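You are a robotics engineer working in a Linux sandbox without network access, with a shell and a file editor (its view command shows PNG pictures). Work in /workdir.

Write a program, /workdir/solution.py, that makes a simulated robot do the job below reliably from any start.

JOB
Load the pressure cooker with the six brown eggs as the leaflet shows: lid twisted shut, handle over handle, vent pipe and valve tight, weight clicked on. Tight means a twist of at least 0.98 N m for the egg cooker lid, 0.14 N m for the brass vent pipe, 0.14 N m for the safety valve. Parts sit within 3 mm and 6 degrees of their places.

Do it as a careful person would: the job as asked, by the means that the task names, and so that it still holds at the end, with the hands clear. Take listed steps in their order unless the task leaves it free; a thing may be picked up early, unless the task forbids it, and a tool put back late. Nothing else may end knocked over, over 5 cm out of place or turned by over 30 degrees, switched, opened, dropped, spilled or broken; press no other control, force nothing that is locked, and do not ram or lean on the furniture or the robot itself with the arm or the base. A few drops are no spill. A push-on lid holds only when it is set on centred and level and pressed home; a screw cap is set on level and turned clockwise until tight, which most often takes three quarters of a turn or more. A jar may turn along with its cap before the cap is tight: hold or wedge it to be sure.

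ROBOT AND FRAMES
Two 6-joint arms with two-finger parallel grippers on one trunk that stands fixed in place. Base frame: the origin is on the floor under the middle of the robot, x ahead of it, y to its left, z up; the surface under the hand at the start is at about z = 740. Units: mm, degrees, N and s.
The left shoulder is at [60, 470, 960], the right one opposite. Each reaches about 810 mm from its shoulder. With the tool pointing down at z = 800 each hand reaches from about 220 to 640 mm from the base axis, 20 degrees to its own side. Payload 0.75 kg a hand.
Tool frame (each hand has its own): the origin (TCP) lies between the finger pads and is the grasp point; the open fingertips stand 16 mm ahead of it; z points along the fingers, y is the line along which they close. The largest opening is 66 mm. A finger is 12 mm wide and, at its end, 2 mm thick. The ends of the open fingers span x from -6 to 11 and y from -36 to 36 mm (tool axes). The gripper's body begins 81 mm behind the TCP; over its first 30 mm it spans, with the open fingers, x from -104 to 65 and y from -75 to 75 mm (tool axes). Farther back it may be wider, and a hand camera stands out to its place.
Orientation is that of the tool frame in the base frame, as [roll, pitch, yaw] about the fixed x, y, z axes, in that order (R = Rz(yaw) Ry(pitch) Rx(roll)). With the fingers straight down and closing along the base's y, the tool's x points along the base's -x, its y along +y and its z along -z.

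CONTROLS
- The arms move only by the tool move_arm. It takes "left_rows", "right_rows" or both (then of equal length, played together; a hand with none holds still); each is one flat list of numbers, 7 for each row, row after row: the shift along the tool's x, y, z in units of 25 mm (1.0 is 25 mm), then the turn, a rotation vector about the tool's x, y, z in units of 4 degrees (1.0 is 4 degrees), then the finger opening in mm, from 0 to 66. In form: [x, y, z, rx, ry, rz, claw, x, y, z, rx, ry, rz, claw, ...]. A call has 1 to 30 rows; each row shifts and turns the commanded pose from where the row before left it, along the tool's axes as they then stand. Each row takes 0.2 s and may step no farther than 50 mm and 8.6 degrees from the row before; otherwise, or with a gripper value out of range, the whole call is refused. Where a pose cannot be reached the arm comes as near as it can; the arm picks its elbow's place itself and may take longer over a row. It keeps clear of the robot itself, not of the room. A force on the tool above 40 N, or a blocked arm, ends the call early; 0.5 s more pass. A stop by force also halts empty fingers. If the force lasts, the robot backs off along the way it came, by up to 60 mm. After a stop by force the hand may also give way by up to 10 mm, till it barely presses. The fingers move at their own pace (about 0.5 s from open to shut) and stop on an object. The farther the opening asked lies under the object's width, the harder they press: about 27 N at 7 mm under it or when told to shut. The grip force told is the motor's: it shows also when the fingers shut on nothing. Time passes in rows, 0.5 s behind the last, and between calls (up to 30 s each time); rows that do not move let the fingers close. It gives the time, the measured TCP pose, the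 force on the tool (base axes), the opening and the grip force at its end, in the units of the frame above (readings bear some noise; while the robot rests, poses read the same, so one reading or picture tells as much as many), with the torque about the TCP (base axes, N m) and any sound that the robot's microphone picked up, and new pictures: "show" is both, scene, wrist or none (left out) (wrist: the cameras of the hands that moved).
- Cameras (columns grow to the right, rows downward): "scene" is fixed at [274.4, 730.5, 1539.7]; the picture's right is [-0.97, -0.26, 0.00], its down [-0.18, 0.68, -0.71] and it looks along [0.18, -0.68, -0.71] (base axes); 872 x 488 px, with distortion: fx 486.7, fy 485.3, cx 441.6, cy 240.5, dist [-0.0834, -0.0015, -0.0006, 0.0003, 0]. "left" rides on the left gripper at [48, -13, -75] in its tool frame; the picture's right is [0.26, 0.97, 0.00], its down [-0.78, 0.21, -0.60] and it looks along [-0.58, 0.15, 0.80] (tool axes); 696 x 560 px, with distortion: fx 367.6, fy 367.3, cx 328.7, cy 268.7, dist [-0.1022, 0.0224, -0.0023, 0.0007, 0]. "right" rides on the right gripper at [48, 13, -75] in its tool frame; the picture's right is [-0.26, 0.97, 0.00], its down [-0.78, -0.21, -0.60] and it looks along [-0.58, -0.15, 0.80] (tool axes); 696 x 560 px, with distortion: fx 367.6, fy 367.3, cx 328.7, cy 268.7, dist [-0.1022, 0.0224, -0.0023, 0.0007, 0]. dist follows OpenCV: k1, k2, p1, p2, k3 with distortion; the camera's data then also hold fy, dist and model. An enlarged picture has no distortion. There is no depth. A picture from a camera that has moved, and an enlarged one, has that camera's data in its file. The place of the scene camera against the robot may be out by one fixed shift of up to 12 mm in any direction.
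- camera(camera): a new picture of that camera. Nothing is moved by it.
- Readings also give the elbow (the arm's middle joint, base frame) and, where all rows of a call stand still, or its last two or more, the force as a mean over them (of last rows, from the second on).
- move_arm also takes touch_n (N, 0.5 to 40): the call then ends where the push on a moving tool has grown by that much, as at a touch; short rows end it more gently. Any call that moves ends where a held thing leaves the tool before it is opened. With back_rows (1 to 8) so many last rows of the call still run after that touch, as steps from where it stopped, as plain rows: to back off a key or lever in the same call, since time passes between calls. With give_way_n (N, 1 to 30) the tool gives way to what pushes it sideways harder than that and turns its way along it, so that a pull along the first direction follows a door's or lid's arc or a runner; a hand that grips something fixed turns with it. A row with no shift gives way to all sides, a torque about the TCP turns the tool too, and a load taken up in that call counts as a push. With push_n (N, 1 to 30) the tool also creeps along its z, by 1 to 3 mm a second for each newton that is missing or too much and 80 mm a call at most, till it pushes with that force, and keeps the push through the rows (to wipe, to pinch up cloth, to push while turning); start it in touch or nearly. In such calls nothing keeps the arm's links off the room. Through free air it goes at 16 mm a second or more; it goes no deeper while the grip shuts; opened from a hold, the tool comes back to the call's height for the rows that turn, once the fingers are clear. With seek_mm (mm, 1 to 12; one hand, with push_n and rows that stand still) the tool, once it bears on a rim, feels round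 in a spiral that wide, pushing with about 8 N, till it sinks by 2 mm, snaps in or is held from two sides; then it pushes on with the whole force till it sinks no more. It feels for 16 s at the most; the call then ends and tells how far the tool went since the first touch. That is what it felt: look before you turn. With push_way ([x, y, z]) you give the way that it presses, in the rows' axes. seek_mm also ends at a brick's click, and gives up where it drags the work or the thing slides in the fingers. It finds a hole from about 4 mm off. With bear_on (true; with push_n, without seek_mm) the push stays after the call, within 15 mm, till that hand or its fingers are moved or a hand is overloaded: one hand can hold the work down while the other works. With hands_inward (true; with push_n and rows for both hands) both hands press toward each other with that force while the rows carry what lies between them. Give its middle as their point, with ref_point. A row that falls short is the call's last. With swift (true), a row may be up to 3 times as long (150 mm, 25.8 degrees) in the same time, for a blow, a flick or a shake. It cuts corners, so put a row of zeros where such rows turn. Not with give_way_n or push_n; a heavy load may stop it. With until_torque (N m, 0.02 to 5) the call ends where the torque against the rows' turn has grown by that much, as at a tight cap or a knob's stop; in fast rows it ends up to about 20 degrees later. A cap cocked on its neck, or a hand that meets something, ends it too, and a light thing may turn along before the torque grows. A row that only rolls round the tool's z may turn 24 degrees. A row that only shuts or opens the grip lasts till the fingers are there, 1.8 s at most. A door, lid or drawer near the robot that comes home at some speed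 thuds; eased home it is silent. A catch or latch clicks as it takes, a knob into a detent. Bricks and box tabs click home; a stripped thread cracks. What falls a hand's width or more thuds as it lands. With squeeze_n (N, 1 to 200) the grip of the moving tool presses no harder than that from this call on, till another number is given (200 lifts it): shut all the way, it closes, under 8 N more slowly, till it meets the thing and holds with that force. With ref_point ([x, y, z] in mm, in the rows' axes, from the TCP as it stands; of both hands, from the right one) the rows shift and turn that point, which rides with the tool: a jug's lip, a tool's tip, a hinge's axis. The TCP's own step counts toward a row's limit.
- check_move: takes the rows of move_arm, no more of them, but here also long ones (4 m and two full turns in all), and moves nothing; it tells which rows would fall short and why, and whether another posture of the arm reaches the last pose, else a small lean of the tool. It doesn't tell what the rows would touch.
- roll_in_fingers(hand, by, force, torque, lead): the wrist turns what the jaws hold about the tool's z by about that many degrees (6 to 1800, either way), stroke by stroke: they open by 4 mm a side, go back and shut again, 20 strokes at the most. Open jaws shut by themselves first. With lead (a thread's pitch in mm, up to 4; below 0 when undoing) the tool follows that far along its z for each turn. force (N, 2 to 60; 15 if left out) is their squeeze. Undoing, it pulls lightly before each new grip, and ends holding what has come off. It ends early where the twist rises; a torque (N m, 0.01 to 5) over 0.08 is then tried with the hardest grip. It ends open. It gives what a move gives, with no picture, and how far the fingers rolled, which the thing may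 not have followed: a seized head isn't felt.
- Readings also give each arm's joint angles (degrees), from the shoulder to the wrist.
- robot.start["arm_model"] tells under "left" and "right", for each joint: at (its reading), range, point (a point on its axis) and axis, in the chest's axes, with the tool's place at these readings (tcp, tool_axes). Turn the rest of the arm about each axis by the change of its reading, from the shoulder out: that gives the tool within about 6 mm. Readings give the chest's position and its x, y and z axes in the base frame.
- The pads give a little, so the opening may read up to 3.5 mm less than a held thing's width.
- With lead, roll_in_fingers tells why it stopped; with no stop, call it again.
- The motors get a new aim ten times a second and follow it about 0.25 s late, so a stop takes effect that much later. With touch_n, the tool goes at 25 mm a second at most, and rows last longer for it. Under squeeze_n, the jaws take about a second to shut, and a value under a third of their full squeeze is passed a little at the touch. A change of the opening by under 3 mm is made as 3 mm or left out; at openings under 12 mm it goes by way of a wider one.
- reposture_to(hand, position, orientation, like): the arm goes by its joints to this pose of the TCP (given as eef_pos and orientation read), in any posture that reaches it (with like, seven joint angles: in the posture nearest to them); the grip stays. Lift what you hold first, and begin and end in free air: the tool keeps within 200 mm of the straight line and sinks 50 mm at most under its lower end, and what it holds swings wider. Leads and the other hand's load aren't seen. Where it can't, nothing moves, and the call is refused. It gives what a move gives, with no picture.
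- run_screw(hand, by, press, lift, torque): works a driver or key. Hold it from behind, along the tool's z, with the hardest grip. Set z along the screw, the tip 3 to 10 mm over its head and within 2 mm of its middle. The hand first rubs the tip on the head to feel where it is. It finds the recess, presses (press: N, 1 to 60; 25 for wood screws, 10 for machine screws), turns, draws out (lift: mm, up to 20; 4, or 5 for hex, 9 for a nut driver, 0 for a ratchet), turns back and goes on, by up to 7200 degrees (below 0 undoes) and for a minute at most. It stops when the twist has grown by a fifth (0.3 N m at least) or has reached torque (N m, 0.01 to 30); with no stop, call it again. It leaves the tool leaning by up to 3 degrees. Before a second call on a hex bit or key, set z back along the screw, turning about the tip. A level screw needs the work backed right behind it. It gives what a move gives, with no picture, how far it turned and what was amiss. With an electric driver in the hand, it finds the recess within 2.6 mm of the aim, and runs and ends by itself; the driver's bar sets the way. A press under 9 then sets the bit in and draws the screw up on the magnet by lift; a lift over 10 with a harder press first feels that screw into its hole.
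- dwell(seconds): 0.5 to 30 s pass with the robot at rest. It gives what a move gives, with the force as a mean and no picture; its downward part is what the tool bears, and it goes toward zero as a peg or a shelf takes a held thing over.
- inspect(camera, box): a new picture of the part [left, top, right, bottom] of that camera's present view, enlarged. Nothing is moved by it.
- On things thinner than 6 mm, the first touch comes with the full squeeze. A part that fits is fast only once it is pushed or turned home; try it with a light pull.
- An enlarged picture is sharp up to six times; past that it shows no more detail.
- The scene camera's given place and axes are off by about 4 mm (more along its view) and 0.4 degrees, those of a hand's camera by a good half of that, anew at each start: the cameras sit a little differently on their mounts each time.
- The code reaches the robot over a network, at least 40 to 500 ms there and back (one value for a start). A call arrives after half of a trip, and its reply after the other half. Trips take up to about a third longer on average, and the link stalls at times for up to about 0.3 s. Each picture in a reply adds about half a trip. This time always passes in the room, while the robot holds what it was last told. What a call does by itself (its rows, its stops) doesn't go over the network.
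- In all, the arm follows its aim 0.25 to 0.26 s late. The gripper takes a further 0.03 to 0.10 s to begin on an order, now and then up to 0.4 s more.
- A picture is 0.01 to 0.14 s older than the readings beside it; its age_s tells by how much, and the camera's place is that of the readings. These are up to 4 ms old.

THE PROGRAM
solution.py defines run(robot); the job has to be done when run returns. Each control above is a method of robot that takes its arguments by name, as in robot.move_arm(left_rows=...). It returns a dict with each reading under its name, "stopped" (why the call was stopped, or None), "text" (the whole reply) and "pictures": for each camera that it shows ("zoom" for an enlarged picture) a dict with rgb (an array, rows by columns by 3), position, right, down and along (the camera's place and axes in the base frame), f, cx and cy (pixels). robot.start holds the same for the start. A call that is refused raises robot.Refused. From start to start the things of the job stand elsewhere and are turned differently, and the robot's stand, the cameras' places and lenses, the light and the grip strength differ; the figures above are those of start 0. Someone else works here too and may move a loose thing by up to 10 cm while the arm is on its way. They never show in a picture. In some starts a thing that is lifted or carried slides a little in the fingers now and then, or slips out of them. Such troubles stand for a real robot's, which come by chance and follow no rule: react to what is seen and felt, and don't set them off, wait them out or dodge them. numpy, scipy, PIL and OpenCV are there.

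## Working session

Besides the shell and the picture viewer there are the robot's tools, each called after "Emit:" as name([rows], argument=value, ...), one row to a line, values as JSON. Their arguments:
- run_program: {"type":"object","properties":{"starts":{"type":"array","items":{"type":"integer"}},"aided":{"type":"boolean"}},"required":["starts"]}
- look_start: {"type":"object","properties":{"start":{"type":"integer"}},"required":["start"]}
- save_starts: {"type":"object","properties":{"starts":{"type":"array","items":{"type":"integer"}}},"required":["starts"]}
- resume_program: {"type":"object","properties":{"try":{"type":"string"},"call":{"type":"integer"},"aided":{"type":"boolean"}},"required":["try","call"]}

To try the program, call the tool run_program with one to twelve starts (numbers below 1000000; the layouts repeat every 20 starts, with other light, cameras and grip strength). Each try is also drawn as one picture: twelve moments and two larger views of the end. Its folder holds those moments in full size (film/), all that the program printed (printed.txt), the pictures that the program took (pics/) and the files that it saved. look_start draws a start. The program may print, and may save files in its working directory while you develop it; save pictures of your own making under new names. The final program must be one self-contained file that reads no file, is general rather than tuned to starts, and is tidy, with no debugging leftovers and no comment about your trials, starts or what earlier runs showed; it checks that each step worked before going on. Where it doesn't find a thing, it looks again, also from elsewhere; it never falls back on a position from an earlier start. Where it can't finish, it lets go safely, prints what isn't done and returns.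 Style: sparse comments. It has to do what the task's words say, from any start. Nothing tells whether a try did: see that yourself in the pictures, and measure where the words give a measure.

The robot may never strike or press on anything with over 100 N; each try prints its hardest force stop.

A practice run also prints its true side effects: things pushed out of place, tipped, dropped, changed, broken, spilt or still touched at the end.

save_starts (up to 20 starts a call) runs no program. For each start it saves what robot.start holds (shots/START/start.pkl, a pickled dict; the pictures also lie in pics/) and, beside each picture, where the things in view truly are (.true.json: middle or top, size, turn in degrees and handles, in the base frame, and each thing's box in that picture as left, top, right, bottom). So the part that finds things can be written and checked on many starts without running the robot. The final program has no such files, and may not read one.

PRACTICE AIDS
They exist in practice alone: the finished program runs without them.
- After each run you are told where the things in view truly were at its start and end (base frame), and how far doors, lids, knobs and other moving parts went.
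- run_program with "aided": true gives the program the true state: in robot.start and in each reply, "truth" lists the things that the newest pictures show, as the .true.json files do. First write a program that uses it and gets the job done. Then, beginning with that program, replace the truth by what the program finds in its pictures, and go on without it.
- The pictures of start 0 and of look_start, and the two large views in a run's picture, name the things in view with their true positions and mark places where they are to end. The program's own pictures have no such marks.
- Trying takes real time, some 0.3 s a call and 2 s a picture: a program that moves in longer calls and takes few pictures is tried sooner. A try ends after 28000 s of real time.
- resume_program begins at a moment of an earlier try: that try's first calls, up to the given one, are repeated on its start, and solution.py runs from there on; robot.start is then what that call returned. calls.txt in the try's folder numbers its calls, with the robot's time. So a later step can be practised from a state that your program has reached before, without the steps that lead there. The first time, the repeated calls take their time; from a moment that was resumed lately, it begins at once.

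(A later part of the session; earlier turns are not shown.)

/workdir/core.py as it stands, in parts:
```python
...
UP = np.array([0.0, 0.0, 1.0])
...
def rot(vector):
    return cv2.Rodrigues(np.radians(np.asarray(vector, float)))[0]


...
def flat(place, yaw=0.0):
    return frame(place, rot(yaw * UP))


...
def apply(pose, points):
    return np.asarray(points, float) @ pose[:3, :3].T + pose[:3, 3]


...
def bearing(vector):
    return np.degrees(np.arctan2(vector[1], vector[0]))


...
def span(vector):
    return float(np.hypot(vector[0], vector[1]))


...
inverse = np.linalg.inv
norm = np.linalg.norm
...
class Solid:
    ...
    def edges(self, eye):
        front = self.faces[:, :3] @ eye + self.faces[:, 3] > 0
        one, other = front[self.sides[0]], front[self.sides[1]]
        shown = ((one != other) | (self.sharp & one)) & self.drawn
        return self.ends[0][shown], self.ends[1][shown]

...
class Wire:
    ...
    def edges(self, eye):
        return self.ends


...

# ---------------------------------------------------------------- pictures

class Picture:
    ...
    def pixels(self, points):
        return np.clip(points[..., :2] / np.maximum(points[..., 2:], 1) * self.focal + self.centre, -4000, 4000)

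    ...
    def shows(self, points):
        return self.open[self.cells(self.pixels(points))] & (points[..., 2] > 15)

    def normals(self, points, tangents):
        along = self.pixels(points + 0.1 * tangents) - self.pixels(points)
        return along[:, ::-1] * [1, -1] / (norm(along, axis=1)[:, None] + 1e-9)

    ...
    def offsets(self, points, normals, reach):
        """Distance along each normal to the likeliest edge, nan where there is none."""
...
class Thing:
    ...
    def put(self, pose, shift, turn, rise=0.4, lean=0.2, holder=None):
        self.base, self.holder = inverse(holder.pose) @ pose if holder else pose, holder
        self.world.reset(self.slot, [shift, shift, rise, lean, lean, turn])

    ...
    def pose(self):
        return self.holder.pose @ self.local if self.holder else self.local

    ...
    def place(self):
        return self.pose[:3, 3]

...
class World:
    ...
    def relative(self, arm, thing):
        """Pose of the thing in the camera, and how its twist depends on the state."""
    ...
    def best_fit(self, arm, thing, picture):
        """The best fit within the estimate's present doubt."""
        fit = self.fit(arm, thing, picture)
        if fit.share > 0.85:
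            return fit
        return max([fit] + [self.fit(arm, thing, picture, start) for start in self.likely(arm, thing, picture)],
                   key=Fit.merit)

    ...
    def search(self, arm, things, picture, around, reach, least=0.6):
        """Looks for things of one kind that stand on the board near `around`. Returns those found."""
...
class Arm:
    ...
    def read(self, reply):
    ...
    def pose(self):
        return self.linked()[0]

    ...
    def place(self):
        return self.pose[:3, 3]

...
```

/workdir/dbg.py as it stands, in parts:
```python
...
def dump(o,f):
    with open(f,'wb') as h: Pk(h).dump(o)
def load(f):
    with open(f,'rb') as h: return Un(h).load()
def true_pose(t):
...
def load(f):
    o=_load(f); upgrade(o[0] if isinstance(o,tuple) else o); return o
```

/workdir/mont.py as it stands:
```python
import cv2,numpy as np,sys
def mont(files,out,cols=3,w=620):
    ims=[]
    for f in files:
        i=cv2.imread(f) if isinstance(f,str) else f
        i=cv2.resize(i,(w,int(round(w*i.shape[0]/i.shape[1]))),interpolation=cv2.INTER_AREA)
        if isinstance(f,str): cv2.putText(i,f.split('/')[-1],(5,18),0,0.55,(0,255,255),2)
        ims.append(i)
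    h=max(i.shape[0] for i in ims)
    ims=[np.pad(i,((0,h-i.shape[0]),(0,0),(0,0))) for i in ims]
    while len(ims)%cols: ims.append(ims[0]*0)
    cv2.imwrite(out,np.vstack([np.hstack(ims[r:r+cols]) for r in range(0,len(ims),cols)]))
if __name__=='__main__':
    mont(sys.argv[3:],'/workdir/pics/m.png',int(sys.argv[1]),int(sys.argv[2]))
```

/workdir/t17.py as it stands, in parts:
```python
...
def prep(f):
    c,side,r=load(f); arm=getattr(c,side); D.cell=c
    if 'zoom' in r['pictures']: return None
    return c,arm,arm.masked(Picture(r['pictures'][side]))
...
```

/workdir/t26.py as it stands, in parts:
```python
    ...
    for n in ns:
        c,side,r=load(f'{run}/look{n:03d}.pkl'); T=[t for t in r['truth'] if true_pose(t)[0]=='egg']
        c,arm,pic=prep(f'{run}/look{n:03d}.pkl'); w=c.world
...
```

```bash
cd /workdir && awk '/checkpoint 04/,0' runs/036_start34/log.txt | cut -c1-230 | sed -n 8,50p; cat runs/036_start34/printed.txt | tail -8 | cut -c1-200
```

```text
     pot 0.65/2/59 [ 442.7 -117.2  751.8] 222.0; egg 0.87/0/41; egg 0.93/0/90; egg 0.84/1/90; egg 0.94/0/90
   [173] r n2 at [ 426.2 -397.8  832.3] lag [-0.3 -0.1  1.   0.1  0.2 -0. ] F [ 1.5 -1.4  1.9] M [0.0, 0.1, 0.06] gap 57.7 supp -1.4
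   [174] r n2 at [ 425.  -397.   823.9] lag [ 0.8 -0.8  1.6 -0.1 -0.2  0.2] F [1.2 0.8 2.7] M [-0.06, 0.04, -0.07] gap 57.7 supp -0.4
   [175] r n2 at [ 425.6 -396.5  817.4] lag [ 0.3 -1.3  0.5 -0.2 -0.2  0.1] F [-1.3 -0.1  3.6] M [0.0, 0.1, -0.11] gap 57.7 supp 0.5
   [176] r n2 at [ 426.6 -396.1  810.6] lag [-0.8 -1.7 -0.4 -0.2 -0.3 -0.1] F [-0.1  1.2  2.4] M [0.01, 0.07, -0.12] gap 57.7 supp -0.5
   [177] r n3 at [ 426.3 -397.4  803. ] lag [-0.4 -0.3 -0.5 -0.1 -0.2 -0.1] F [1.  1.2 2.7] M [-0.01, 0.11, 0.06] gap 57.7 supp -0.2
   [178] r n3 at [ 425.9 -398.   795.6] lag [-0.   0.2 -0.9 -0.1  0.2 -0.3] F [ 1.3 -0.5  2.9] M [0.01, 0.09, 0.05] gap 57.7 supp 0.0
   [179] r fingers 0 {'squeeze_n': 8} gap 42.1 force 5.0 at [ 425.6 -398.   794.3]
   [180] r fingers 0 {} gap 42.1 force 5.1 at [ 425.6 -398.   794.2]
   NOTE gripped: egg est [ 428.8 -400.7  785.1] yaw 359.7 tilt 0.0 [ 0. -0.] | true [ 433. -400.  785.] yaw 0 tilt 1 z [757.0, 813.0] 
   [182] r n5 at [ 426.8 -398.8  837. ] lag [-1.2  0.7  2.2  0.3  0.2  0. ] F [-0.2  0.2 -5.3] M [0.07, -0.07, -0.05] gap 42.1
  look 36 [183] right at [ 426.8 -398.8  837. ]
     egg 0.91/1/68 [ 3.2 -0.1 10.1] t5.4; pot 0.73/1/42 [ 442.5 -117.1  751.7] 222.2; egg 0.94/0/90; egg 0.77/1/90
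   NOTE lifted: egg est [ 429.9 -401.9  827.7] yaw 0.1 tilt 1.1 [-0.9  0.6] | true [ 435. -401.  829.] yaw 0 tilt 0 z [800.0, 857.0] 
   [185] r n6 at [ 425.8 -400.   907.5] lag [ 0.9  1.1 -1.1  0.2  0.1  0.1] F [ 0.3 -0.5 -5. ] M [-0.02, -0.11, -0.06] gap 42.1
   [186] r n14 at [ 493.  -105.8  903.5] lag [ 1.1  0.7  2.8  0.6 -0.   0.3] F [-9.8 -9.1 -0.7] M [0.01, -0.12, -0.08] gap 41.3
   [187] r n1 at [ 493.9 -104.9  898.5] lag [ 0.1 -0.   2.2  0.3 -0.3 -0.1] F [0.3 0.6 1.5] M [-0.13, 0.01, -0.1] gap 41.3
  look 37 [188] right at [ 493.9 -104.9  898.5]
     egg 0.91/5/72 [ 1.9 -0.2 21.1] t2.9; pot 0.92/8/264 [ 442.2 -115.6  751.7] 222.4; rack 0.94/6/158 [ 441.3 -115.1  755.7] 12.1; egg 0.79/1/28; egg 0.79/3/42
   [189] move_arm {} | stopped in row 4 (right hand): the held thing left the tool; the commanded pose is now the measured one | stopped in row 4 (right hand): the held thing left the tool; the commanded pose is now the measured o
   [189] r n4 at [ 496.6 -104.8  867.7] lag [ 0.1 -0.   2.2  0.3 -0.3 -0.1] F [2.1 0.3 2.2] M [0.03, -0.01, 0.11] gap 31.2
Again: the egg slipped out
   [190] r fingers 47.2 {} gap 47.2 force 0.0 at [ 496.3 -105.1  867.7]
   [191] r n8 at [ 497.5 -105.2  927.9] lag [-1.2  0.3 -0.2 -0.   0.4 -0.2] F [ 0.4  0.4 -4.2] M [0.0, -0.07, -0.09] gap 47.2
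   [192] r n4 at [ 497.  -105.   987.3] lag [ 0.4 -0.1 -7.4 -0.5  0.4 -0. ] F [-11.9  -9.1  -3.9] M [0.0, -0.07, -0.12] gap 65.9
   [194] r n32 at [ 257.5 -400.7 1063.1] lag [ 2.3  1.6 -3.  -0.8  0.7  0.1] F [4.8 2.  2.6] M [-0.03, -0.07, 0.07] gap 65.9
   [196] l fingers 66 {} gap 65.9 force 0.0 at [ 257.6  403.8 1061.2]
   [197] r n11 at [ 461.4 -132.6 1003.2] lag [ 0.8 -3.1  6.8  0.6  0.1  0.5] F [-10.3  -8.2  -4.5] M [0.06, -0.03, -0.08] gap 65.9
  look 38 [198] right at [ 461.4 -132.6 1003.2]
   [199] inspect {'camera': 'right', 'box': [172, 0, 523, 282]} | None | 1.85 times; it has an f, cx and cy of its own
     pot 0.89/2/154 [ 442.1 -115.3  751.6] 222.2; rack 0.80/1/127 [ 441.2 -114.9  755.7] 12.0; egg 0.89/0/47; egg 0.94/1/90
  look 39 [199] zoom {'camera': 'right', 'box': [172, 0, 523, 282]}
     S:egg 0.94/0/90 [ 496.9 -102.4  786.9] t11.9 axis [0.18, 0.11, -0.98] merits [0.93, 0.93, 0.92, 0.91, 0.91]
   NOTE found: egg est [ 496.9 -102.4  786.9] yaw 228.1 tilt 11.9 [10.2  6.1] | true [ 499. -100.  791.] yaw 0 tilt 10 z [759.0, 824.0] 
Stopped: the fallen egg cannot be taken. Not done: egg 3 into the rack, egg 4 into the rack, egg 5 into the rack, egg 6 into the rack, the lid onto the pot, twisting the lid shut, screwing the vent pipe in, screwing the safety val
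   [202] r fingers 66 {} gap 65.9 force 0.0 at [ 462.5 -132.3 1003.8]
   [203] r n11 at [ 256.9 -400.4 1062.4] lag [ 2.8  0.9 -2.5 -0.5  0.2 -0.4] F [3.5 2.7 2.8] M [-0.02, -0.09, -0.08] gap 65.9
   [205] l fingers 66 {} gap 65.9 force 0.0 at [ 258.2  403.7 1061.8]
calls 205 looks 39 cpu 20 wall 320
[189] Again: the egg slipped out
[200] Stopped: the fallen egg cannot be taken. Not done: egg 3 into the rack, egg 4 into the rack, egg 5 into the rack, egg 6 into the rack, the lid onto the pot, twisting the lid shut, screwing the v
calls 205 looks 39 cpu 20 wall 320
```

```bash
cd /workdir && cat > t27.py <<'E'
"""slides in the fingers: true height of the held part relative to the hand, over each carry"""
import re,glob,numpy as np
def vec(s): return np.array([float(x) for x in s.split()])
for r in sorted(glob.glob('runs/03[2-6]*')+glob.glob('runs/042*')):
    try: L=open(r+'/log.txt').read().split('\n')
    except: continue
    hand={}; out=[]; cur=None
    for l in L:
        m=re.match(r'\s+\[\d+\] ([lr]) .*? at \[(.*?)\]',l)
        if m: hand[m.group(1)]=vec(m.group(2))
        m=re.match(r'\s+NOTE (gripped|lifted|over|set down|in|close)[^:]*: (\w+ ?\w*) est .*true \[(.*?)\].*tilt (\d+)',l)
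        if m:
            n=m.group(2); side='r' if n in('egg','rack') else 'l'
            d=vec(m.group(3))[2]-hand[side][2]
            if m.group(1)=='gripped': cur=(n,d,[]); out.append(cur)
            elif cur and cur[0]==n: cur[2].append((round(d-cur[1],1),int(m.group(4))))
    print(r[5:],[(n,[(float(a),b) for a,b in x]) for n,_,x in out if x and (min(a for a,b in x)<-2.6 or max(b for a,b in x)>4)])
E
python3 t27.py | cut -c1-300
```

```text
032_start27 [('lid', [(-3.8, 1), (-5.3, 1), (-4.2, 1), (-2.7, 0)]), ('safety valve', [(-3.8, 0), (-4.5, 0), (-2.6, 0)]), ('weight', [(0.4, 0), (-4.0, 1), (-1.1, 2)])]
032_start28 []
033_start28 [('vent pipe', [(-0.1, 90), (-2.9, 2), (-1.8, 2)])]
034_start29 [('lid', [(-3.4, 1), (-2.2, 1), (-2.7, 1), (-6.5, 2)]), ('lid', [(-6.7, 2), (-3.1, 1), (-0.3, 0), (-0.3, 0)]), ('lid', [(-9.4, 3), (-9.8, 3), (-2.8, 1), (0.1, 0)]), ('vent pipe', [(-0.5, 142)])]
034_start30 [('lid', [(-4.9, 2), (-2.9, 0), (-3.1, 0), (-1.9, 0)]), ('weight', [(-0.5, 0), (-3.1, 1), (-1.8, 1)])]
035_start29 [('vent pipe', [(-0.4, 118)]), ('vent pipe', [(-0.3, 90), (2.0, 1), (1.9, 1)])]
036_start31 [('egg', [(-0.2, 1), (-3.1, 1), (-3.6, 0)]), ('egg', [(-0.1, 1), (-5.8, 0), (-4.8, 1)]), ('lid', [(-2.8, 1), (-3.7, 1), (-1.2, 0), (-1.0, 0)])]
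036_start32 [('lid', [(-3.2, 1), (-2.4, 1), (-0.6, 1), (1.4, 0)])]
036_start33 [('lid', [(-3.4, 1), (-1.2, 0), (-0.7, 0), (-0.4, 0)])]
036_start34 []
036_start35 [('lid', [(-3.7, 1), (-1.9, 1), (-0.7, 0), (-0.7, 0)])]
036_start36 [('rack', [(-0.8, 0), (-56.7, 71)])]
042_start37 []
042_start38 []
042_start39 [('safety valve', [(1.0, 0), (-2.7, 1), (-1.1, 0)])]
042_start40 []
042_start41 [('safety valve', [(0.0, 0), (-2.8, 0), (-1.6, 0)])]
042_start42 []
042_start43 [('lid', [(-2.9, 1), (-0.7, 0), (-0.8, 0), (0.3, 0)])]
042_start44 [('lid', [(-0.2, 1), (-3.0, 0), (-1.0, 0), (-0.2, 0)])]
042_start45 [('egg', [(0.1, 0), (-3.3, 0), (0.3, 0)]), ('lid', [(-2.5, 1), (-13.3, 4), (-2.7, 0), (-1.3, 0)])]
042_start46 []
042_start47 [('lid', [(-1.3, 1), (-5.5, 0), (1.2, 0), (0.1, 0)]), ('safety valve', [(0.1, 1), (-3.8, 2), (-2.3, 0)])]
042_start48 [('weight', [(0.0, 0), (-2.7, 1), (-0.3, 0)])]
```

```bash
cd /workdir && for r in 036_start31 036_start34 036_start33 042_start41; do echo $r; awk '/checkpoint 02/,/checkpoint 08/' runs/$r/log.txt | python3 -c "
import sys,re
out=''
for l in sys.stdin:
    m=re.search(r'fingers 0 \{\} gap (\S+) force (\S+)',l)
    if m: out+=f'gap {m[1]} F {m[2]} '
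    m=re.match(r'     egg (\S+) (\[.*?\] t\S+);',l)
    if m: out+=' '+m[2]
    m=re.search(r'gap (\S+) supp',l)
    if m: g=m[1]
    if 'NOTE set down' in l: out+=' endgap '+g
    if 'checkpoint' in l and out: print(' ',out); out=''
"; done; grep -h "fingers 0 {} gap 4[12]" runs/042*/log.txt | awk '{print $9}' | sort -n | awk '{a[NR]=$1} END{for(i=1;i<=NR;i+=4) printf "%s ",a[i]}'
```

```text
036_start31
  gap 42.2 F 5.1  [ 1.2 -0.1  7.5] t6.0 [ 1.1 -0.1  7.7] t5.5 [ 0.9 -0.1  8. ] t5.1 endgap 42.2
  gap 41.8 F 7.4  [ 2.5 -0.  10. ] t5.1 [ 2.3 -0.2 10.3] t4.5 [ 2.1 -0.2 10.7] t4.0 endgap 41.8
  gap 41.8 F 7.6  [ 4.2 -0.  10. ] t4.6 [ 3.3 -0.3 14. ] t3.0 [ 3.3 -0.3 14. ] t3.5 endgap 41.8
  gap 41.8 F 6.0  [ 3.5 -0.1  9.9] t5.0 [ 3.3 -0.1 10. ] t4.6 [ 3.3 -0.1 10.5] t4.4 endgap 41.8
  gap 41.8 F 6.8  [ 2.2 -0.   9.7] t4.7 [ 2.3 -0.1  9.8] t4.3 [ 2.1 -0.1 10. ] t4.2 endgap 41.8
  gap 41.8 F 6.0  [ 3.1 -0.1 14.4] t4.2 [ 3.1 -0.1 14.5] t4.7 endgap 41.8
036_start34
  gap 42.1 F 5.2  [ 2.2 -0.1  9.2] t6.8 [ 2.  -0.1  9.2] t5.7 [ 1.9 -0.1  9.3] t4.9 endgap 42.1
  gap 42.1 F 6.1  [ 3.7 -0.1 10.3] t4.7 [ 3.7 -0.2 10.4] t4.2 [ 3.6 -0.2 10.6] t4.1 endgap 42.1
036_start33
  gap 41.9 F 6.1  [ 1.5 -0.1 10.1] t4.6 [ 1.4 -0.1 10.2] t4.6 [ 1.2 -0.1 10.4] t4.5 endgap 41.9
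  gap 41.9 F 6.5  [ 2.5 -0.1  9.8] t4.6 [ 2.4 -0.2 10.1] t3.7 [ 2.2 -0.2 10.5] t3.2 endgap 41.9
  gap 41.9 F 7.9  [2.8 0.  8.8] t4.8 [ 2.6 -0.1  9. ] t4.5 [ 2.5 -0.1  9.4] t4.5 endgap 41.9
  gap 41.9 F 6.2  [ 3.9 -0.1  9.3] t5.7 [ 3.7 -0.1  9.5] t5.2 [ 3.5 -0.2  9.9] t5.1 endgap 41.9
  gap 41.9 F 7.0  [ 2.  -0.1 10.5] t5.9 [ 1.9 -0.1 10.5] t5.3 [ 1.7 -0.2 10.6] t4.9 endgap 41.9
  gap 41.9 F 6.5  [ 2.4 -0.1  9.9] t5.8 [ 2.3 -0.1  9.9] t5.2 endgap 41.9
042_start41
  gap 41.9 F 6.4  [ 3.6 -0.2  5.6] t6.2 [ 3.6 -0.1  5.7] t5.5 [ 3.4 -0.1  5.8] t5.3 endgap 41.9
  gap 41.5 F 6.8  [4.7 0.  3.6] t5.0 [4.5 0.  3.8] t5.2 [ 4.4 -0.   3.9] t4.9 endgap 41.5
  gap 41.9 F 7.7  [5.8 0.  5.5] t4.2 [ 5.7 -0.1  5.7] t4.2 [ 5.6 -0.1  5.9] t4.3 endgap 41.9
  gap 41.9 F 6.6  [ 0.7 -0.   5.2] t5.5 [ 0.5 -0.1  5.3] t5.0 [ 0.4 -0.1  5.5] t4.4 endgap 41.9
  gap 41.9 F 6.8  [ 2.  -0.1  5.3] t5.2 [ 1.9 -0.1  5.4] t4.7 [ 1.7 -0.2  5.6] t4.4 endgap 41.9
  gap 41.5 F 7.0  [ 2.4 -0.   4.1] t5.5 [ 2.4 -0.1  4.1] t5.3 endgap 41.5
4.8 5.3 5.7 5.8 5.9 6.0 6.1 6.1 6.2 6.4 6.4 6.5 6.7 6.8 7.0 7.2 7.3 7.5 18.1 
```

```bash
cd /workdir && cat > t28.py <<'E'
"""egg outline residuals by latitude"""
import re,glob,sys
from dbg import *
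from t17 import prep
import core
data=[]
for run in sorted(glob.glob('runs/042*'))[::2]:
    for n in range(20,60):
        f=f'{run}/look{n:03d}.pkl'
        c,side,r=load(f)
        if 'zoom' in r['pictures'] or side!='right': continue
        T=[t for t in r['truth'] if true_pose(t)[0]=='egg']
        c,arm,pic=prep(f); w=c.world
        for k,egg in enumerate(c.eggs):
            if not T: continue
            t=min(T,key=lambda t:norm(t['centre']-egg.place))
            if norm(t['centre']-egg.place)>20 or t['tilt']>1 or egg.holder is c.rack: continue
            st,cv=w.state.copy(),w.cover.copy(); b=egg.base
            egg.put(flat(egg.place),2,0,2,0.1,egg.holder)
            f=w.best_fit(arm,egg,pic)
            if f.count and f.share>.88 and f.whole>.7:
                w.state=f.state; pose,_=w.relative(arm,egg)
                pts,tan,free,_,_=w.edges(arm,egg,pic); seen=apply(pose,pts); m=free&pic.shows(seen); seen=seen[m]
                nn=pic.normals(seen,tan[m]@pose[:3,:3].T); off=pic.offsets(seen,nn,2); ok=np.abs(off)<1.2
                px=(pic.pixels(seen)+nn*off[:,None]-pic.centre)[ok]/pic.focal
                rays=np.c_[px,np.ones(len(px))]@pose[:3,:3]; eye=inverse(pose)[:3,3]
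                data.append((eye,rays/norm(rays,axis=1)[:,None],egg.carried,pic.focal))
            w.state,w.cover,egg.base=st,cv,b
pickle.dump(data,open('t28.pkl','wb')); print(len(data))
E
python3 t28.py; cat > t29.py <<'E'
import pickle,numpy as np
from core import *
from scipy.optimize import least_squares
np.set_printoptions(suppress=True,precision=3,linewidth=200)
data=pickle.load(open('t28.pkl','rb'))
T=np.linspace(-1.5,1.5,241)
def prof(p):
    a,c,k,k2=p[:4]; s=np.sin(T); return a*np.cos(T)*(1-k*s+k2*s*s),c*s
def res(p,eye,rays,tw):
    R=rot([tw[3],tw[4],0]); e=R@(eye-tw[:3]); d=rays@R.T
    mid=-e/norm(e); 
    # tangent plane normal from the neighbouring rays
    t=np.gradient(d,axis=0) if 0 else None
    r,z=prof(p); s=(z[None]-e[2])/d[:,2:]; xy=e[:2]+d[:,None,:2]*s[:,:,None]
    g=norm(xy,axis=2)-r; i=g.argmin(1); j=np.arange(len(d)); slope=np.gradient(r,z)[i]
    return g[j,i]/np.hypot(1,slope)*367/norm(e)-p[4],z[i]
def solve(p,free):
    out=[]
    for eye,rays,car,f in data[::3]:
        tw=np.zeros(5); sd=np.array([1.5,1.5,1.5,free,free])
        for it in range(3):
            r0,z=res(p,eye,rays,tw); J=np.array([(res(p,eye,rays,tw+np.eye(5)[k]*.05)[0]-r0)/.05 for k in range(5)]).T
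            W=1/(1+(r0/.6)**2)/.5**2
            tw=tw-np.linalg.solve(J.T*W@J+np.diag(1/sd**2),J.T@(W*r0)+tw/sd**2)
        r0,z=res(p,eye,rays,tw); out.append((r0,z,tw,eye,car,J,W))
    return out
p=np.array([21.5,28,.07,0,0.])
for it in range(4):
    o=solve(p,.7); r=np.concatenate([x[0] for x in o]); print(p,'rms',r.std())
    H=np.diag(1/np.array([.3,1,.1,.1,.5])**2); g=H@(p-[21.5,28,.07,0,0])
    for (r0,z,tw,eye,car,J,W),(e,rays,_,_) in zip(o,data[::3]):
        P=np.array([(res(p+np.eye(5)[k]*h,e,rays,tw)[0]-r0)/h for k,h in enumerate((.05,.05,.002,.002,.05))]).T
        A=np.linalg.inv(J.T*W@J+np.diag(1/np.array([1.5,1.5,1.5,.7,.7])**2)); B=P.T*W@J
        H+=(P.T*W@P-B@A@B.T)*.1; g+=P.T@(W*r0)*.1
    p=p-np.linalg.solve(H,g)
for q in (np.array([21.5,28,.07,0,0.]),p):
    o=solve(q,10)
    for name,sel in (('held',lambda x:x[4]),('near',lambda x:not x[4] and norm(x[3])<170),('far',lambda x:not x[4] and norm(x[3])>=170)):
        v=np.array([(rot(-bearing(x[3])*UP)@[x[2][3],x[2][4],0])[:2] for x in o if sel(x)]); print(q,name,len(v),v.mean(0),v.std(0))
E
python3 t29.py
```

```text
177
[21.5  28.    0.07  0.    0.  ] rms 0.30556997664419483
[21.44  27.945  0.08   0.016 -0.119] rms 0.2971276866052094
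[21.435 27.964  0.08   0.018 -0.125] rms 0.29664431381637424
[21.437 27.967  0.08   0.019 -0.138] rms 0.2964711192610052
[21.5  28.    0.07  0.    0.  ] held 3 [-0.999  2.338] [0.635 0.947]
[21.5  28.    0.07  0.    0.  ] near 21 [-0.282  0.6  ] [0.675 1.173]
[21.5  28.    0.07  0.    0.  ] far 35 [-0.607  0.475] [1.433 1.921]
[21.437 27.952  0.081  0.02  -0.14 ] held 3 [-0.975  1.374] [0.609 0.956]
[21.437 27.952  0.081  0.02  -0.14 ] near 21 [-0.298 -0.267] [0.646 1.023]
[21.437 27.952  0.081  0.02  -0.14 ] far 35 [-0.579 -0.365] [1.395 1.703]
```

```bash
cd /workdir && cat > t30.py <<'E'
import glob
from dbg import *
for run in sorted(glob.glob('runs/042*')):
    s=run[-2:]+' '
    for k in (2,8,9,10,11,12,13):
        try: c=load(f'{run}/ck_{k:02d}.pkl')[0]
        except: continue
        a=c.right if k<9 else c.left; p=c.pot if k<10 else c.lid
        s+=f' | {p.place[0]:.0f},{p.place[1]:.0f} y{p.yaw%360:.0f} d{span(p.place-a.shoulder):.0f}'
    print(s)
print(c.left.limits,c.left.shoulder)
E
python3 t30.py
```

```text
37  | 441,-113 y226 d522 | 441,-113 y226 d522 | 429,73 y260 d542 | 426,72 y260 d540 | 425,73 y261 d539 | 424,77 y260 d535 | 424,77 y261 d536
38  | 443,-111 y225 d525 | 444,-111 y225 d525 | 444,68 y260 d557 | 440,66 y260 d555 | 441,67 y259 d555 | 440,68 y260 d553
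39  | 442,-113 y223 d522 | 444,-114 y222 d524 | 433,80 y260 d540 | 430,79 y260 d538 | 429,80 y261 d537 | 428,84 y261 d533 | 428,85 y262 d533
40  | 442,-111 y219 d525 | 443,-109 y219 d527 | 438,76 y259 d546 | 435,75 y259 d545 | 434,76 y259 d544 | 433,77 y262 d542 | 432,78 y261 d541
41  | 437,-110 y226 d522 | 438,-109 y226 d523 | 443,81 y259 d546 | 442,79 y259 d546 | 439,83 y261 d542 | 439,86 y264 d540 | 438,86 y262 d539
42  | 449,-117 y226 d526 | 450,-116 y226 d526 | 437,82 y260 d541 | 433,81 y260 d539 | 432,83 y260 d537 | 431,85 y261 d535 | 431,85 y261 d534
43  | 440,-114 y224 d520 | 439,-113 y224 d521 | 434,79 y259 d542 | 430,76 y259 d540 | 428,78 y260 d537 | 427,82 y264 d534 | 426,83 y262 d533
44  | 446,-118 y224 d523 | 447,-118 y225 d523 | 432,73 y260 d544 | 428,71 y259 d543 | 428,71 y260 d542 | 425,77 y262 d537 | 424,77 y262 d536
45  | 441,-112 y224 d523 | 442,-115 y223 d521 | 445,83 y259 d545 | 439,81 y258 d543 | 440,84 y258 d542 | 439,86 y260 d540 | 438,86 y259 d539
46  | 447,-117 y226 d524 | 446,-117 y226 d523 | 440,80 y259 d545 | 436,78 y260 d543 | 437,79 y260 d543 | 436,82 y263 d540 | 435,83 y261 d539
47  | 441,-113 y224 d522 | 441,-114 y223 d522 | 434,81 y260 d540 | 431,79 y260 d540 | 431,78 y260 d540 | 427,81 y258 d535 | 429,81 y261 d537
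48  | 441,-115 y226 d521 | 441,-115 y226 d521 | 445,78 y258 d549 | 441,77 y258 d547 | 439,80 y259 d544 | 439,81 y259 d543 | 439,81 y259 d543
[[-175.  175.]
 [-104.   70.]
 [   2.  178.]
 [-175.  175.]
 [-105.  126.]
 [-175.  175.]] [ 60.  469.9 960.2]
```

```bash
cd /workdir && grep -n "checkpoint 12" runs/042_start38/log.txt; awk '/checkpoint 12/,0' runs/042_start38/log.txt | cut -c1-200 | grep -v "supp" | head -70
```

```text
824:== checkpoint 12 call 712
== checkpoint 12 call 712
   [713] l n21 at [369.7 239.9 954.9] lag [ 2.4 -0.2 -3.   0.6  0.4 -0.5] F [ 6.1 -4.6 -0.1] M [0.07, 0.02, -0.09] gap 66.0
   [714] l n3 at [369.6 241.6 861.4] lag [ 2.4 -1.9  0.2 -0.1 -0.1  0. ] F [ 0.7 -0.5  2.7] M [0.02, 0.09, 0.1] gap 66.0
  look 119 [715] left at [369.6 241.6 861.4]
     weight 0.80/2/74 [371.3 238.6 752.2]; stand 0.80/1/90 [371.4 368.4 763.9]; stand 0.76/5/90 [371.5 303.1 764. ]
   [716] l n3 at [372.8 239.1 821. ] lag [-0.6  0.8  0.7 -0.1 -0.1  0.2] F [ 0.  -1.3  2.3] M [0.0, 0.08, 0.05] gap 43.0
  look 120 [717] left at [372.8 239.1 821. ]
     weight 0.83/1/99 [371.4 238.6 752.2]; stand 0.86/1/73 [371.4 368.3 763.9]; stand 0.59/5/91 [371.3 302.9 764.1]
   [724] l fingers 0 {'squeeze_n': 200} gap 26.6 force 25.8 at [370.6 241.1 775.8]
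   [725] l fingers 0 {} gap 26.6 force 26.1 at [370.6 241.1 775.8]
   NOTE gripped: weight est [371.3 238.6 752.2] yaw 4.3 tilt 0.1 [-0.1 -0. ] | true [378. 241. 752.] yaw 0 tilt 0 z [752.0, 788.0] 
   [727] l n5 at [372.1 239.8 816. ] lag [-1.5  1.3 -0.2  0.  -0.   0. ] F [ 1.  -0.2 -5.6] M [-0.02, -0.12, -0.01] gap 26.6
  look 121 [728] left at [372.1 239.8 816. ]
     weight 0.85/2/85 [ 1.2 -0.2 24.3]
   NOTE lifted: weight est [371.6 238.7 791.7] yaw 4.5 tilt 0.2 [-0.2 -0.1] | true [380. 240. 792.] yaw 0 tilt 0 z [792.0, 828.0] 
   [730] l n12 at [371.6 240.8 959.4] lag [ 0.6 -0.9 -0.5 -0.2  0.1 -0.2] F [ 1.9 -1.2 -5.5] M [-0.04, -0.05, 0.01] gap 26.6
Again: the left hand cannot reach [441.  68. 988.]
   [732] r fingers 66 {} gap 66.0 force 0.1 at [ 256.2 -401.2 1065.8]
   [733] l n9 at [371.1 239.5 830.8] lag [ 1.   0.2  0.7  0.1 -0.5 -0. ] F [ 1.5 -0.7  1.8] M [0.11, 0.06, 0.04] gap 26.6
  look 122 [734] left at [371.1 239.5 830.8]
     weight 0.87/0/83 [ 1.2 -0.2 24.5]
   [735] l n5 at [372.1 239.5 804.5] lag [-0.   0.1  0.1  0.1 -0.1  0.2] F [0.5 0.5 1.6] M [0.04, 0.07, -0.06] gap 26.6
  look 123 [736] left at [372.1 239.5 804.5]
     weight 0.86/0/84 [ 1.1 -0.1 24.5]; stand 0.64/1/27 [371.4 302.9 764.1]
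   NOTE over home: weight est [370.6 238.4 779.6] yaw 0.1 tilt 0.1 [0.1 0. ] | true [380. 240. 780.] yaw 0 tilt 0 z [780.0, 816.0] 
   NOTE home [ 0.1 -1.2 -1.1]: weight est [371.4 237.3 751.1] yaw 0.3 tilt 0.2 [-0.1  0.2] | true [380. 238. 752.] yaw 0 tilt 0 z [752.0, 788.0] 
   [748] l fingers 42.6 {} gap 42.4 force 0.0 at [371.9 237.9 775.9]
   [749] l n8 at [373.4 237.9 837.3] lag [-1.5  0.  -1.4  0.2  0.3  0.1] F [ 0.2  0.3 -4.3] M [-0.08, -0.01, 0.03] gap 42.4
   [750] l n9 at [373.4 238.3 980.5] lag [ 0.2 -0.3 -0.4 -0.2  0.1 -0.1] F [ 0.4  0.  -4.6] M [-0.12, -0.03, -0.09] gap 65.5
   [751] l n10 at [ 257.2  402.8 1062. ] lag [ 3.1 -2.8 -2.   0.2  0.3 -0.5] F [ 3.1 -2.7  1.4] M [-0.07, -0.06, 0.0] gap 65.5
   [752] l n7 at [ 333.4  263.9 1007. ] lag [-1.9  3.4  3.1 -0.5 -0.   0.1] F [-4.   4.7 -2.1] M [-0.07, -0.02, 0.14] gap 65.5
  look 124 [753] left at [ 333.4  263.9 1007. ]
   [754] inspect {'camera': 'left', 'box': [152, 12, 467, 265]} | None | 2.07 times; it has an f, cx and cy of its own
     lid 0.89/1/86 [440.3  68.7 841.9] 260.0; safety valve 0.75/1/70 [450.4 125.8 879.8] 27.9; stand 0.80/0/90 [371.5 368.3 763.8]; stand 0.83/4/90 [371.4 303.1 764. ]; vent pipe 0.86/1/68 [440.7  68.
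  look 125 [754] zoom {'camera': 'left', 'box': [152, 12, 467, 265]}
     S:weight 0.84/0/81 [372.1 236.2 750.7] axis [-0.0, 0.0, 1.0] merits [0.85, 0.72, 0.65, 0.64, 0.6]
   NOTE found: weight est [372.1 236.2 750.7] yaw 353.3 tilt 0.3 [-0.2  0.1] | true [380. 238. 752.] yaw 0 tilt 0 z [752.0, 788.0] 
   [756] l n7 at [ 257.3  399.7 1060.9] lag [ 2.7  0.5 -1.   0.5  0.  -0.2] F [ 3.5 -1.8  2.6] M [0.07, -0.07, -0.07] gap 65.5
   [757] l n13 at [375.  237.2 948.1] lag [-2.5  0.6  4.  -0.5  0.1  0.4] F [-4.4  4.8 -0.4] M [0.07, 0.1, -0.05] gap 65.5
   [758] l n3 at [371. 236. 860.] lag [ 1.5  1.6  0.2  0.3 -0.3 -0.3] F [ 0.5 -0.3  2.3] M [0.08, 0.01, 0.03] gap 65.5
  look 126 [759] left at [371. 236. 860.]
     weight 0.81/2/75 [371.9 236.6 752. ]; stand 0.82/0/90 [371.6 368.3 763.9]; stand 0.76/5/91 [371.5 303.  764.1]
   [760] l n3 at [371.7 237.6 822.1] lag [ 0.5  0.6 -0.6 -0.  -0.1 -0. ] F [-1.  -0.7  3.4] M [0.0, 0.12, 0.13] gap 43.5
  look 127 [761] left at [371.7 237.6 822.1]
     weight 0.77/1/94 [372.  236.7 751.3]; stand 0.90/1/90 [371.5 368.3 763.8]; stand 0.69/4/90 [371.4 302.9 764.2]
   [768] l fingers 0 {'squeeze_n': 200} gap 27.1 force 25.8 at [371.4 238.7 775.7]
   [769] l fingers 0 {} gap 27.1 force 25.8 at [371.4 238.7 775.7]
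   NOTE gripped: weight est [371.9 236.8 751.6] yaw 354.6 tilt 0.4 [-0.4 -0.2] | true [379. 238. 752.] yaw 0 tilt 0 z [752.0, 788.0] 
   [771] l n5 at [371.8 238.8 812.8] lag [-0.4 -0.   2.9  0.1 -0.2 -0.3] F [ 0.3 -0.6 -6.3] M [-0.05, -0.08, 0.01] gap 27.1
  look 128 [772] left at [371.8 238.8 812.8]
     weight 0.82/0/86 [ 1.6 -0.2 24.1]; stand 0.92/0/90 [371.5 368.3 763.8]; stand 0.57/3/47 [371.5 302.9 764.3]
   NOTE lifted: weight est [371.5 236.9 788.7] yaw 355.2 tilt 0.2 [ 0.  -0.2] | true [380. 238. 789.] yaw 0 tilt 0 z [789.0, 826.0] 
   [774] l n13 at [373.2 240.6 957.9] lag [-1.3 -1.9  0.5 -0.1  0.  -0.3] F [ 0.  -1.8 -4.4] M [-0.12, -0.06, 0.01] gap 27.1
Again: the left hand cannot reach [442.  69. 988.]
   [776] r fingers 66 {} gap 66.0 force 0.0 at [ 256.8 -401.4 1067.7]
   [777] l n9 at [370.1 239.  829.8] lag [ 2.1 -0.4  0.9 -0.2 -0.3  0.3] F [0.3 0.1 1. ] M [0.04, 0.1, -0.03] gap 27.1
  look 129 [778] left at [370.1 239.  829.8]
     weight 0.77/0/89 [ 1.5 -0.1 24.1]; stand 0.88/0/90 [371.5 368.3 763.7]
   [779] l n5 at [372.  237.6 804.3] lag [ 0.2  0.9 -0.6  0.1  0.2 -0.1] F [ 0.8 -0.4  2.1] M [0.02, 0.08, -0.08] gap 27.1
  look 130 [780] left at [372.  237.6 804.3]
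     weight 0.79/0/84 [ 1.5 -0.1 24.1]; stand 0.88/0/90 [371.5 368.3 763.7]; stand 0.58/4/70 [371.4 302.8 764.4]
   NOTE over home: weight est [371.9 236.  780.1] yaw 0.3 tilt 0.2 [-0.1  0.1] | true [380. 237. 780.] yaw 0 tilt 0 z [780.0, 816.0] 
   [784] l n1 at [371.7 238.1 788. ] lag [ 0.5  0.3 -0.3 -0.   0.1  0.2] F [2.3 0.5 1.2] M [0.02, 0.11, -0.05] gap 27.1
   NOTE home [ 1.2 -0.3 -0.3]: weight est [373.1 236.5 751.3] yaw 0.1 tilt 0.2 [-0.2 -0.1] | true [381. 237. 752.] yaw 0 tilt 0 z [752.0, 788.0] 
   [793] l fingers 43.0 {} gap 43.0 force 0.0 at [373.6 238.  775.7]
   [794] l n8 at [374.7 237.7 836.3] lag [-1.2  0.3 -0.6 -0.1  0.1  0.3] F [ 0.5 -0.5 -4.5] M [-0.1, -0.07, 0.0] gap 43.0
   [795] l n9 at [375.3 239.  979.8] lag [-0.6 -1.2  0.2 -0.2  0.1 -0.3] F [-0.1 -0.3 -3.3] M [-0.11, -0.05, -0.01] gap 66.0
   [796] l n14 at [ 257.3  401.  1064.2] lag [ 2.6 -1.  -4.2  0.4  0.5 -0.8] F [ 4.  -1.4  2.6] M [-0.01, -0.1, 0.1] gap 66.0
   [797] l n7 at [ 335.2  265.7 1007.4] lag [-2.2  0.7  2.7 -0.5 -0.   0.2] F [-3.4  3.4 -1.6] M [-0.01, 0.1, 0.1] gap 66.0
  look 131 [798] left at [ 335.2  265.7 1007.4]
```

```bash
cd /workdir && awk '/\[889\]/,0' runs/042_start38/log.txt | cut -c1-330 | head -30; ls runs/042_start38/look14[5-9]* runs/042_start38/look15*
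```

```text
   [889] l n7 at [ 256.7  400.3 1061.8] lag [ 3.2 -0.2 -1.8  0.3 -0.   0. ] F [ 4.5 -1.8  1.5] M [0.01, -0.09, -0.09] gap 66.0
   [890] l n18 at [374.3 233.7 948.6] lag [-1.2  1.8  3.2 -0.4  0.2  0.3] F [-5.   4.3 -0.9] M [0.01, 0.1, -0.06] gap 66.0
   [891] l n3 at [371.8 236.4 859.7] lag [ 1.4 -1.   0.3 -0.1 -0.2  0.3] F [ 0.1 -0.5  2.6] M [0.1, 0.06, 0.05] gap 66.0
  look 147 [892] left at [371.8 236.4 859.7]
   [893] inspect {'camera': 'left', 'box': [0, 0, 661, 532]} | None | 0.93 times; it has an f, cx and cy of its own
     NO weight 0.01/2/73 [374.3 233.8 748.9]; stand 0.85/1/90 [371.5 368.2 763.5]; stand 0.78/5/90 [371.4 302.7 764.6]
  look 148 [893] zoom {'camera': 'left', 'box': [0, 0, 661, 532]}
   [894] inspect {'camera': 'left', 'box': [33, 0, 695, 532]} | None | 0.93 times; it has an f, cx and cy of its own
     S:NO weight 0.01/0/82 [405.6 225.6 761.9] t79.7 axis [-0.15, 0.97, 0.18] merits [0.02, 0.01, 0.01, 0.01, 0.01]
  look 149 [894] zoom {'camera': 'left', 'box': [33, 0, 695, 532]}
   [895] inspect {'camera': 'left', 'box': [0, 0, 527, 424]} | None | 1.19 times; it has an f, cx and cy of its own
     S:NO weight 0.53/0/72 [274.7 141.7 763.8] t60.9 axis [0.87, -0.01, -0.49] merits [0.45, 0.36, 0.35, 0.33, 0.31]
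  look 150 [895] zoom {'camera': 'left', 'box': [0, 0, 527, 424]}
     S:weight 0.64/0/64 [374.3 292.1 775.9] t28.5 axis [-0.13, 0.46, -0.88] merits [0.65, 0.57, 0.53, 0.53, 0.49]
Again: the hand does not get to the weight
   [897] r fingers 66 {} gap 66.0 force 0.2 at [ 259.  -401.4 1072.4]
   [899] l fingers 66 {} gap 66.0 force 0.0 at [371.1 236.4 857.9]
   [900] l n8 at [371.8 236.  916.7] lag [-0.6  0.4  1.3 -0.2 -0.2  0.1] F [ 0.5 -0.5 -3.4] M [-0.1, -0.04, 0.02] gap 66.0
   [901] l n4 at [372.2 235.6 979.8] lag [-0.4  0.5  0.3  0.  -0.   0.1] F [ 0.3  0.1 -4. ] M [-0.11, -0.01, 0.04] gap 66.0
   [902] l n18 at [ 257.7  402.  1062.7] lag [ 2.3 -1.9 -2.4  0.5  0.6 -0.6] F [ 3.5 -2.8  2.2] M [0.03, -0.13, 0.1] gap 66.0
Stopped: the fallen weight cannot be taken. Not done: clicking the weight on
   [904] r fingers 66 {} gap 66.0 force 0.0 at [ 259.1 -401.8 1073.2]
   [906] l fingers 66 {} gap 66.0 force 0.1 at [ 257.3  402.1 1062.3]
calls 906 looks 150 cpu 98 wall 2193
runs/042_start38/look145.jpg
runs/042_start38/look145.pkl
runs/042_start38/look146.jpg
runs/042_start38/look146.pkl
runs/042_start38/look147.jpg
runs/042_start38/look147.pkl
runs/042_start38/look148.jpg
runs/042_start38/look148.pkl
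runs/042_start38/look149.jpg
runs/042_start38/look149.pkl
runs/042_start38/look150.jpg
runs/042_start38/look150.pkl
```

```bash
cd /workdir && python3 mont.py 2 700 runs/042_start38/look14[789].jpg runs/042_start38/look150.jpg; python3 - <<'E'
from dbg import *
for n in (146,147,148,149,150):
    c,s,r=load(f'runs/042_start38/look{n}.pkl'); print(n,r.get('clock'),[(t['name'],t['centre'],t['yaw']) for t in r.get('truth',[]) if 'weight' in t['name']])
E
tail -25 runs/042_start38/calls.txt | cut -c1-150 | head -16
```

```text
146 None [('whistle weight', [381.0, 236.0, 770.0], -82.0)]
147 None [('whistle weight', [421.0, 208.0, 770.0], -85.0)]
148 None [('whistle weight', [444.0, 192.0, 770.0], -87.0)]
149 None [('whistle weight', [444.0, 192.0, 770.0], -87.0)]
150 None [('whistle weight', [444.0, 192.0, 770.0], -87.0)]
882 1250.5 s move_arm
883 1253.2 s move_arm
884 1257.8 s move_arm
885 1260.0 s move_arm
886 1260.2 s camera
887 1261.2 s inspect
888 1262.8 s camera
889 1265.1 s move_arm
890 1269.6 s move_arm
891 1271.0 s move_arm
892 1271.2 s camera
893 1272.2 s inspect
894 1273.8 s inspect
895 1275.2 s inspect
896 1277.7 s move_arm
897 1279.0 s move_arm
```

View /workdir/pics/m.png

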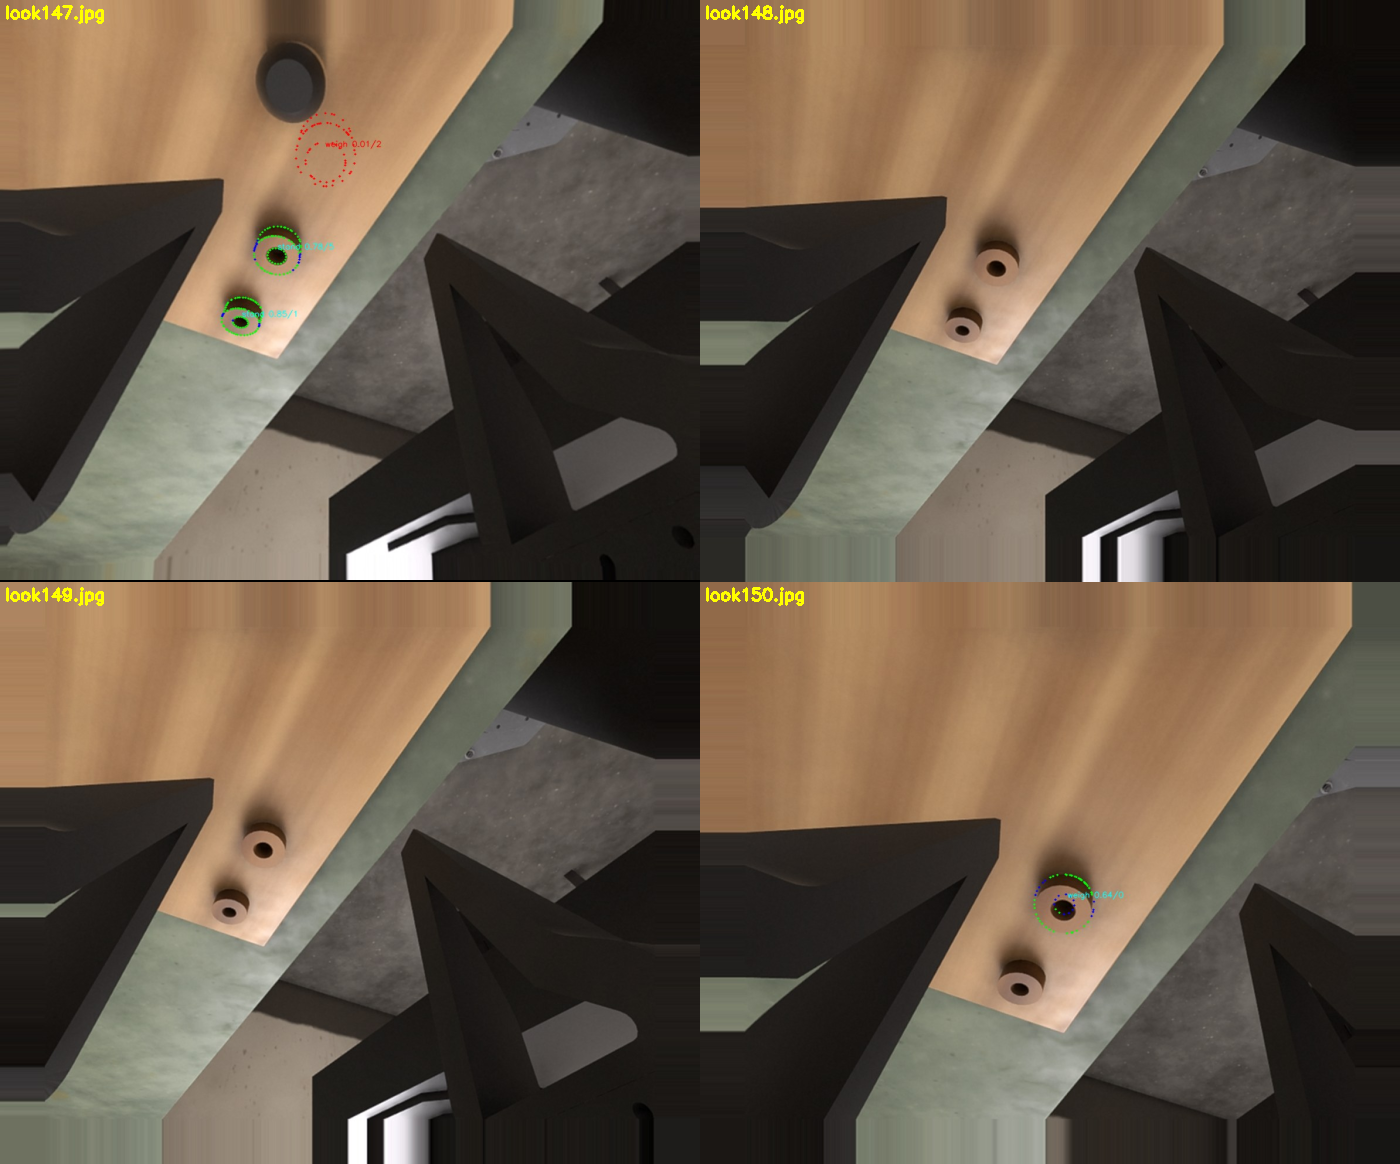

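```bash
cd /workdir && for r in runs/03[2-6]* runs/042*; do [ -f $r/log.txt ] && echo "$r $(awk '/checkpoint 01/,0' $r/log.txt | grep -cE '(^|; |  )S:') $(awk '/checkpoint 01/,0' $r/log.txt | grep -oE 'NO (pot|lid|rack|egg|weight|vent pipe|safety valve)' | sort | uniq -c | awk '{printf "%s:%s ",$3,$1}')"; done
```

```text
runs/032_start27 2 lid:5 pot:12 
runs/032_start28 0 
runs/033_start28 0 
runs/034_start29 14 egg:2 lid:22 pot:11 vent:11 
runs/034_start30 2 lid:1 pot:18 rack:1 
runs/035_start29 0 
runs/036_start31 1 lid:2 pot:2 vent:2 
runs/036_start32 1 lid:4 safety:1 
runs/036_start33 1 egg:1 lid:3 pot:1 vent:2 
runs/036_start34 1 
runs/036_start35 1 lid:3 pot:4 vent:2 
runs/036_start36 4 egg:23 pot:22 rack:28 
runs/042_start37 0 pot:1 
runs/042_start38 7 weight:3 
runs/042_start39 0 
runs/042_start40 0 
runs/042_start41 0 
runs/042_start42 0 vent:1 
runs/042_start43 0 egg:2 vent:1 weight:1 
runs/042_start44 0 
runs/042_start45 0 egg:1 
runs/042_start46 0 rack:1 
runs/042_start47 0 
runs/042_start48 0 egg:1 rack:1 
```

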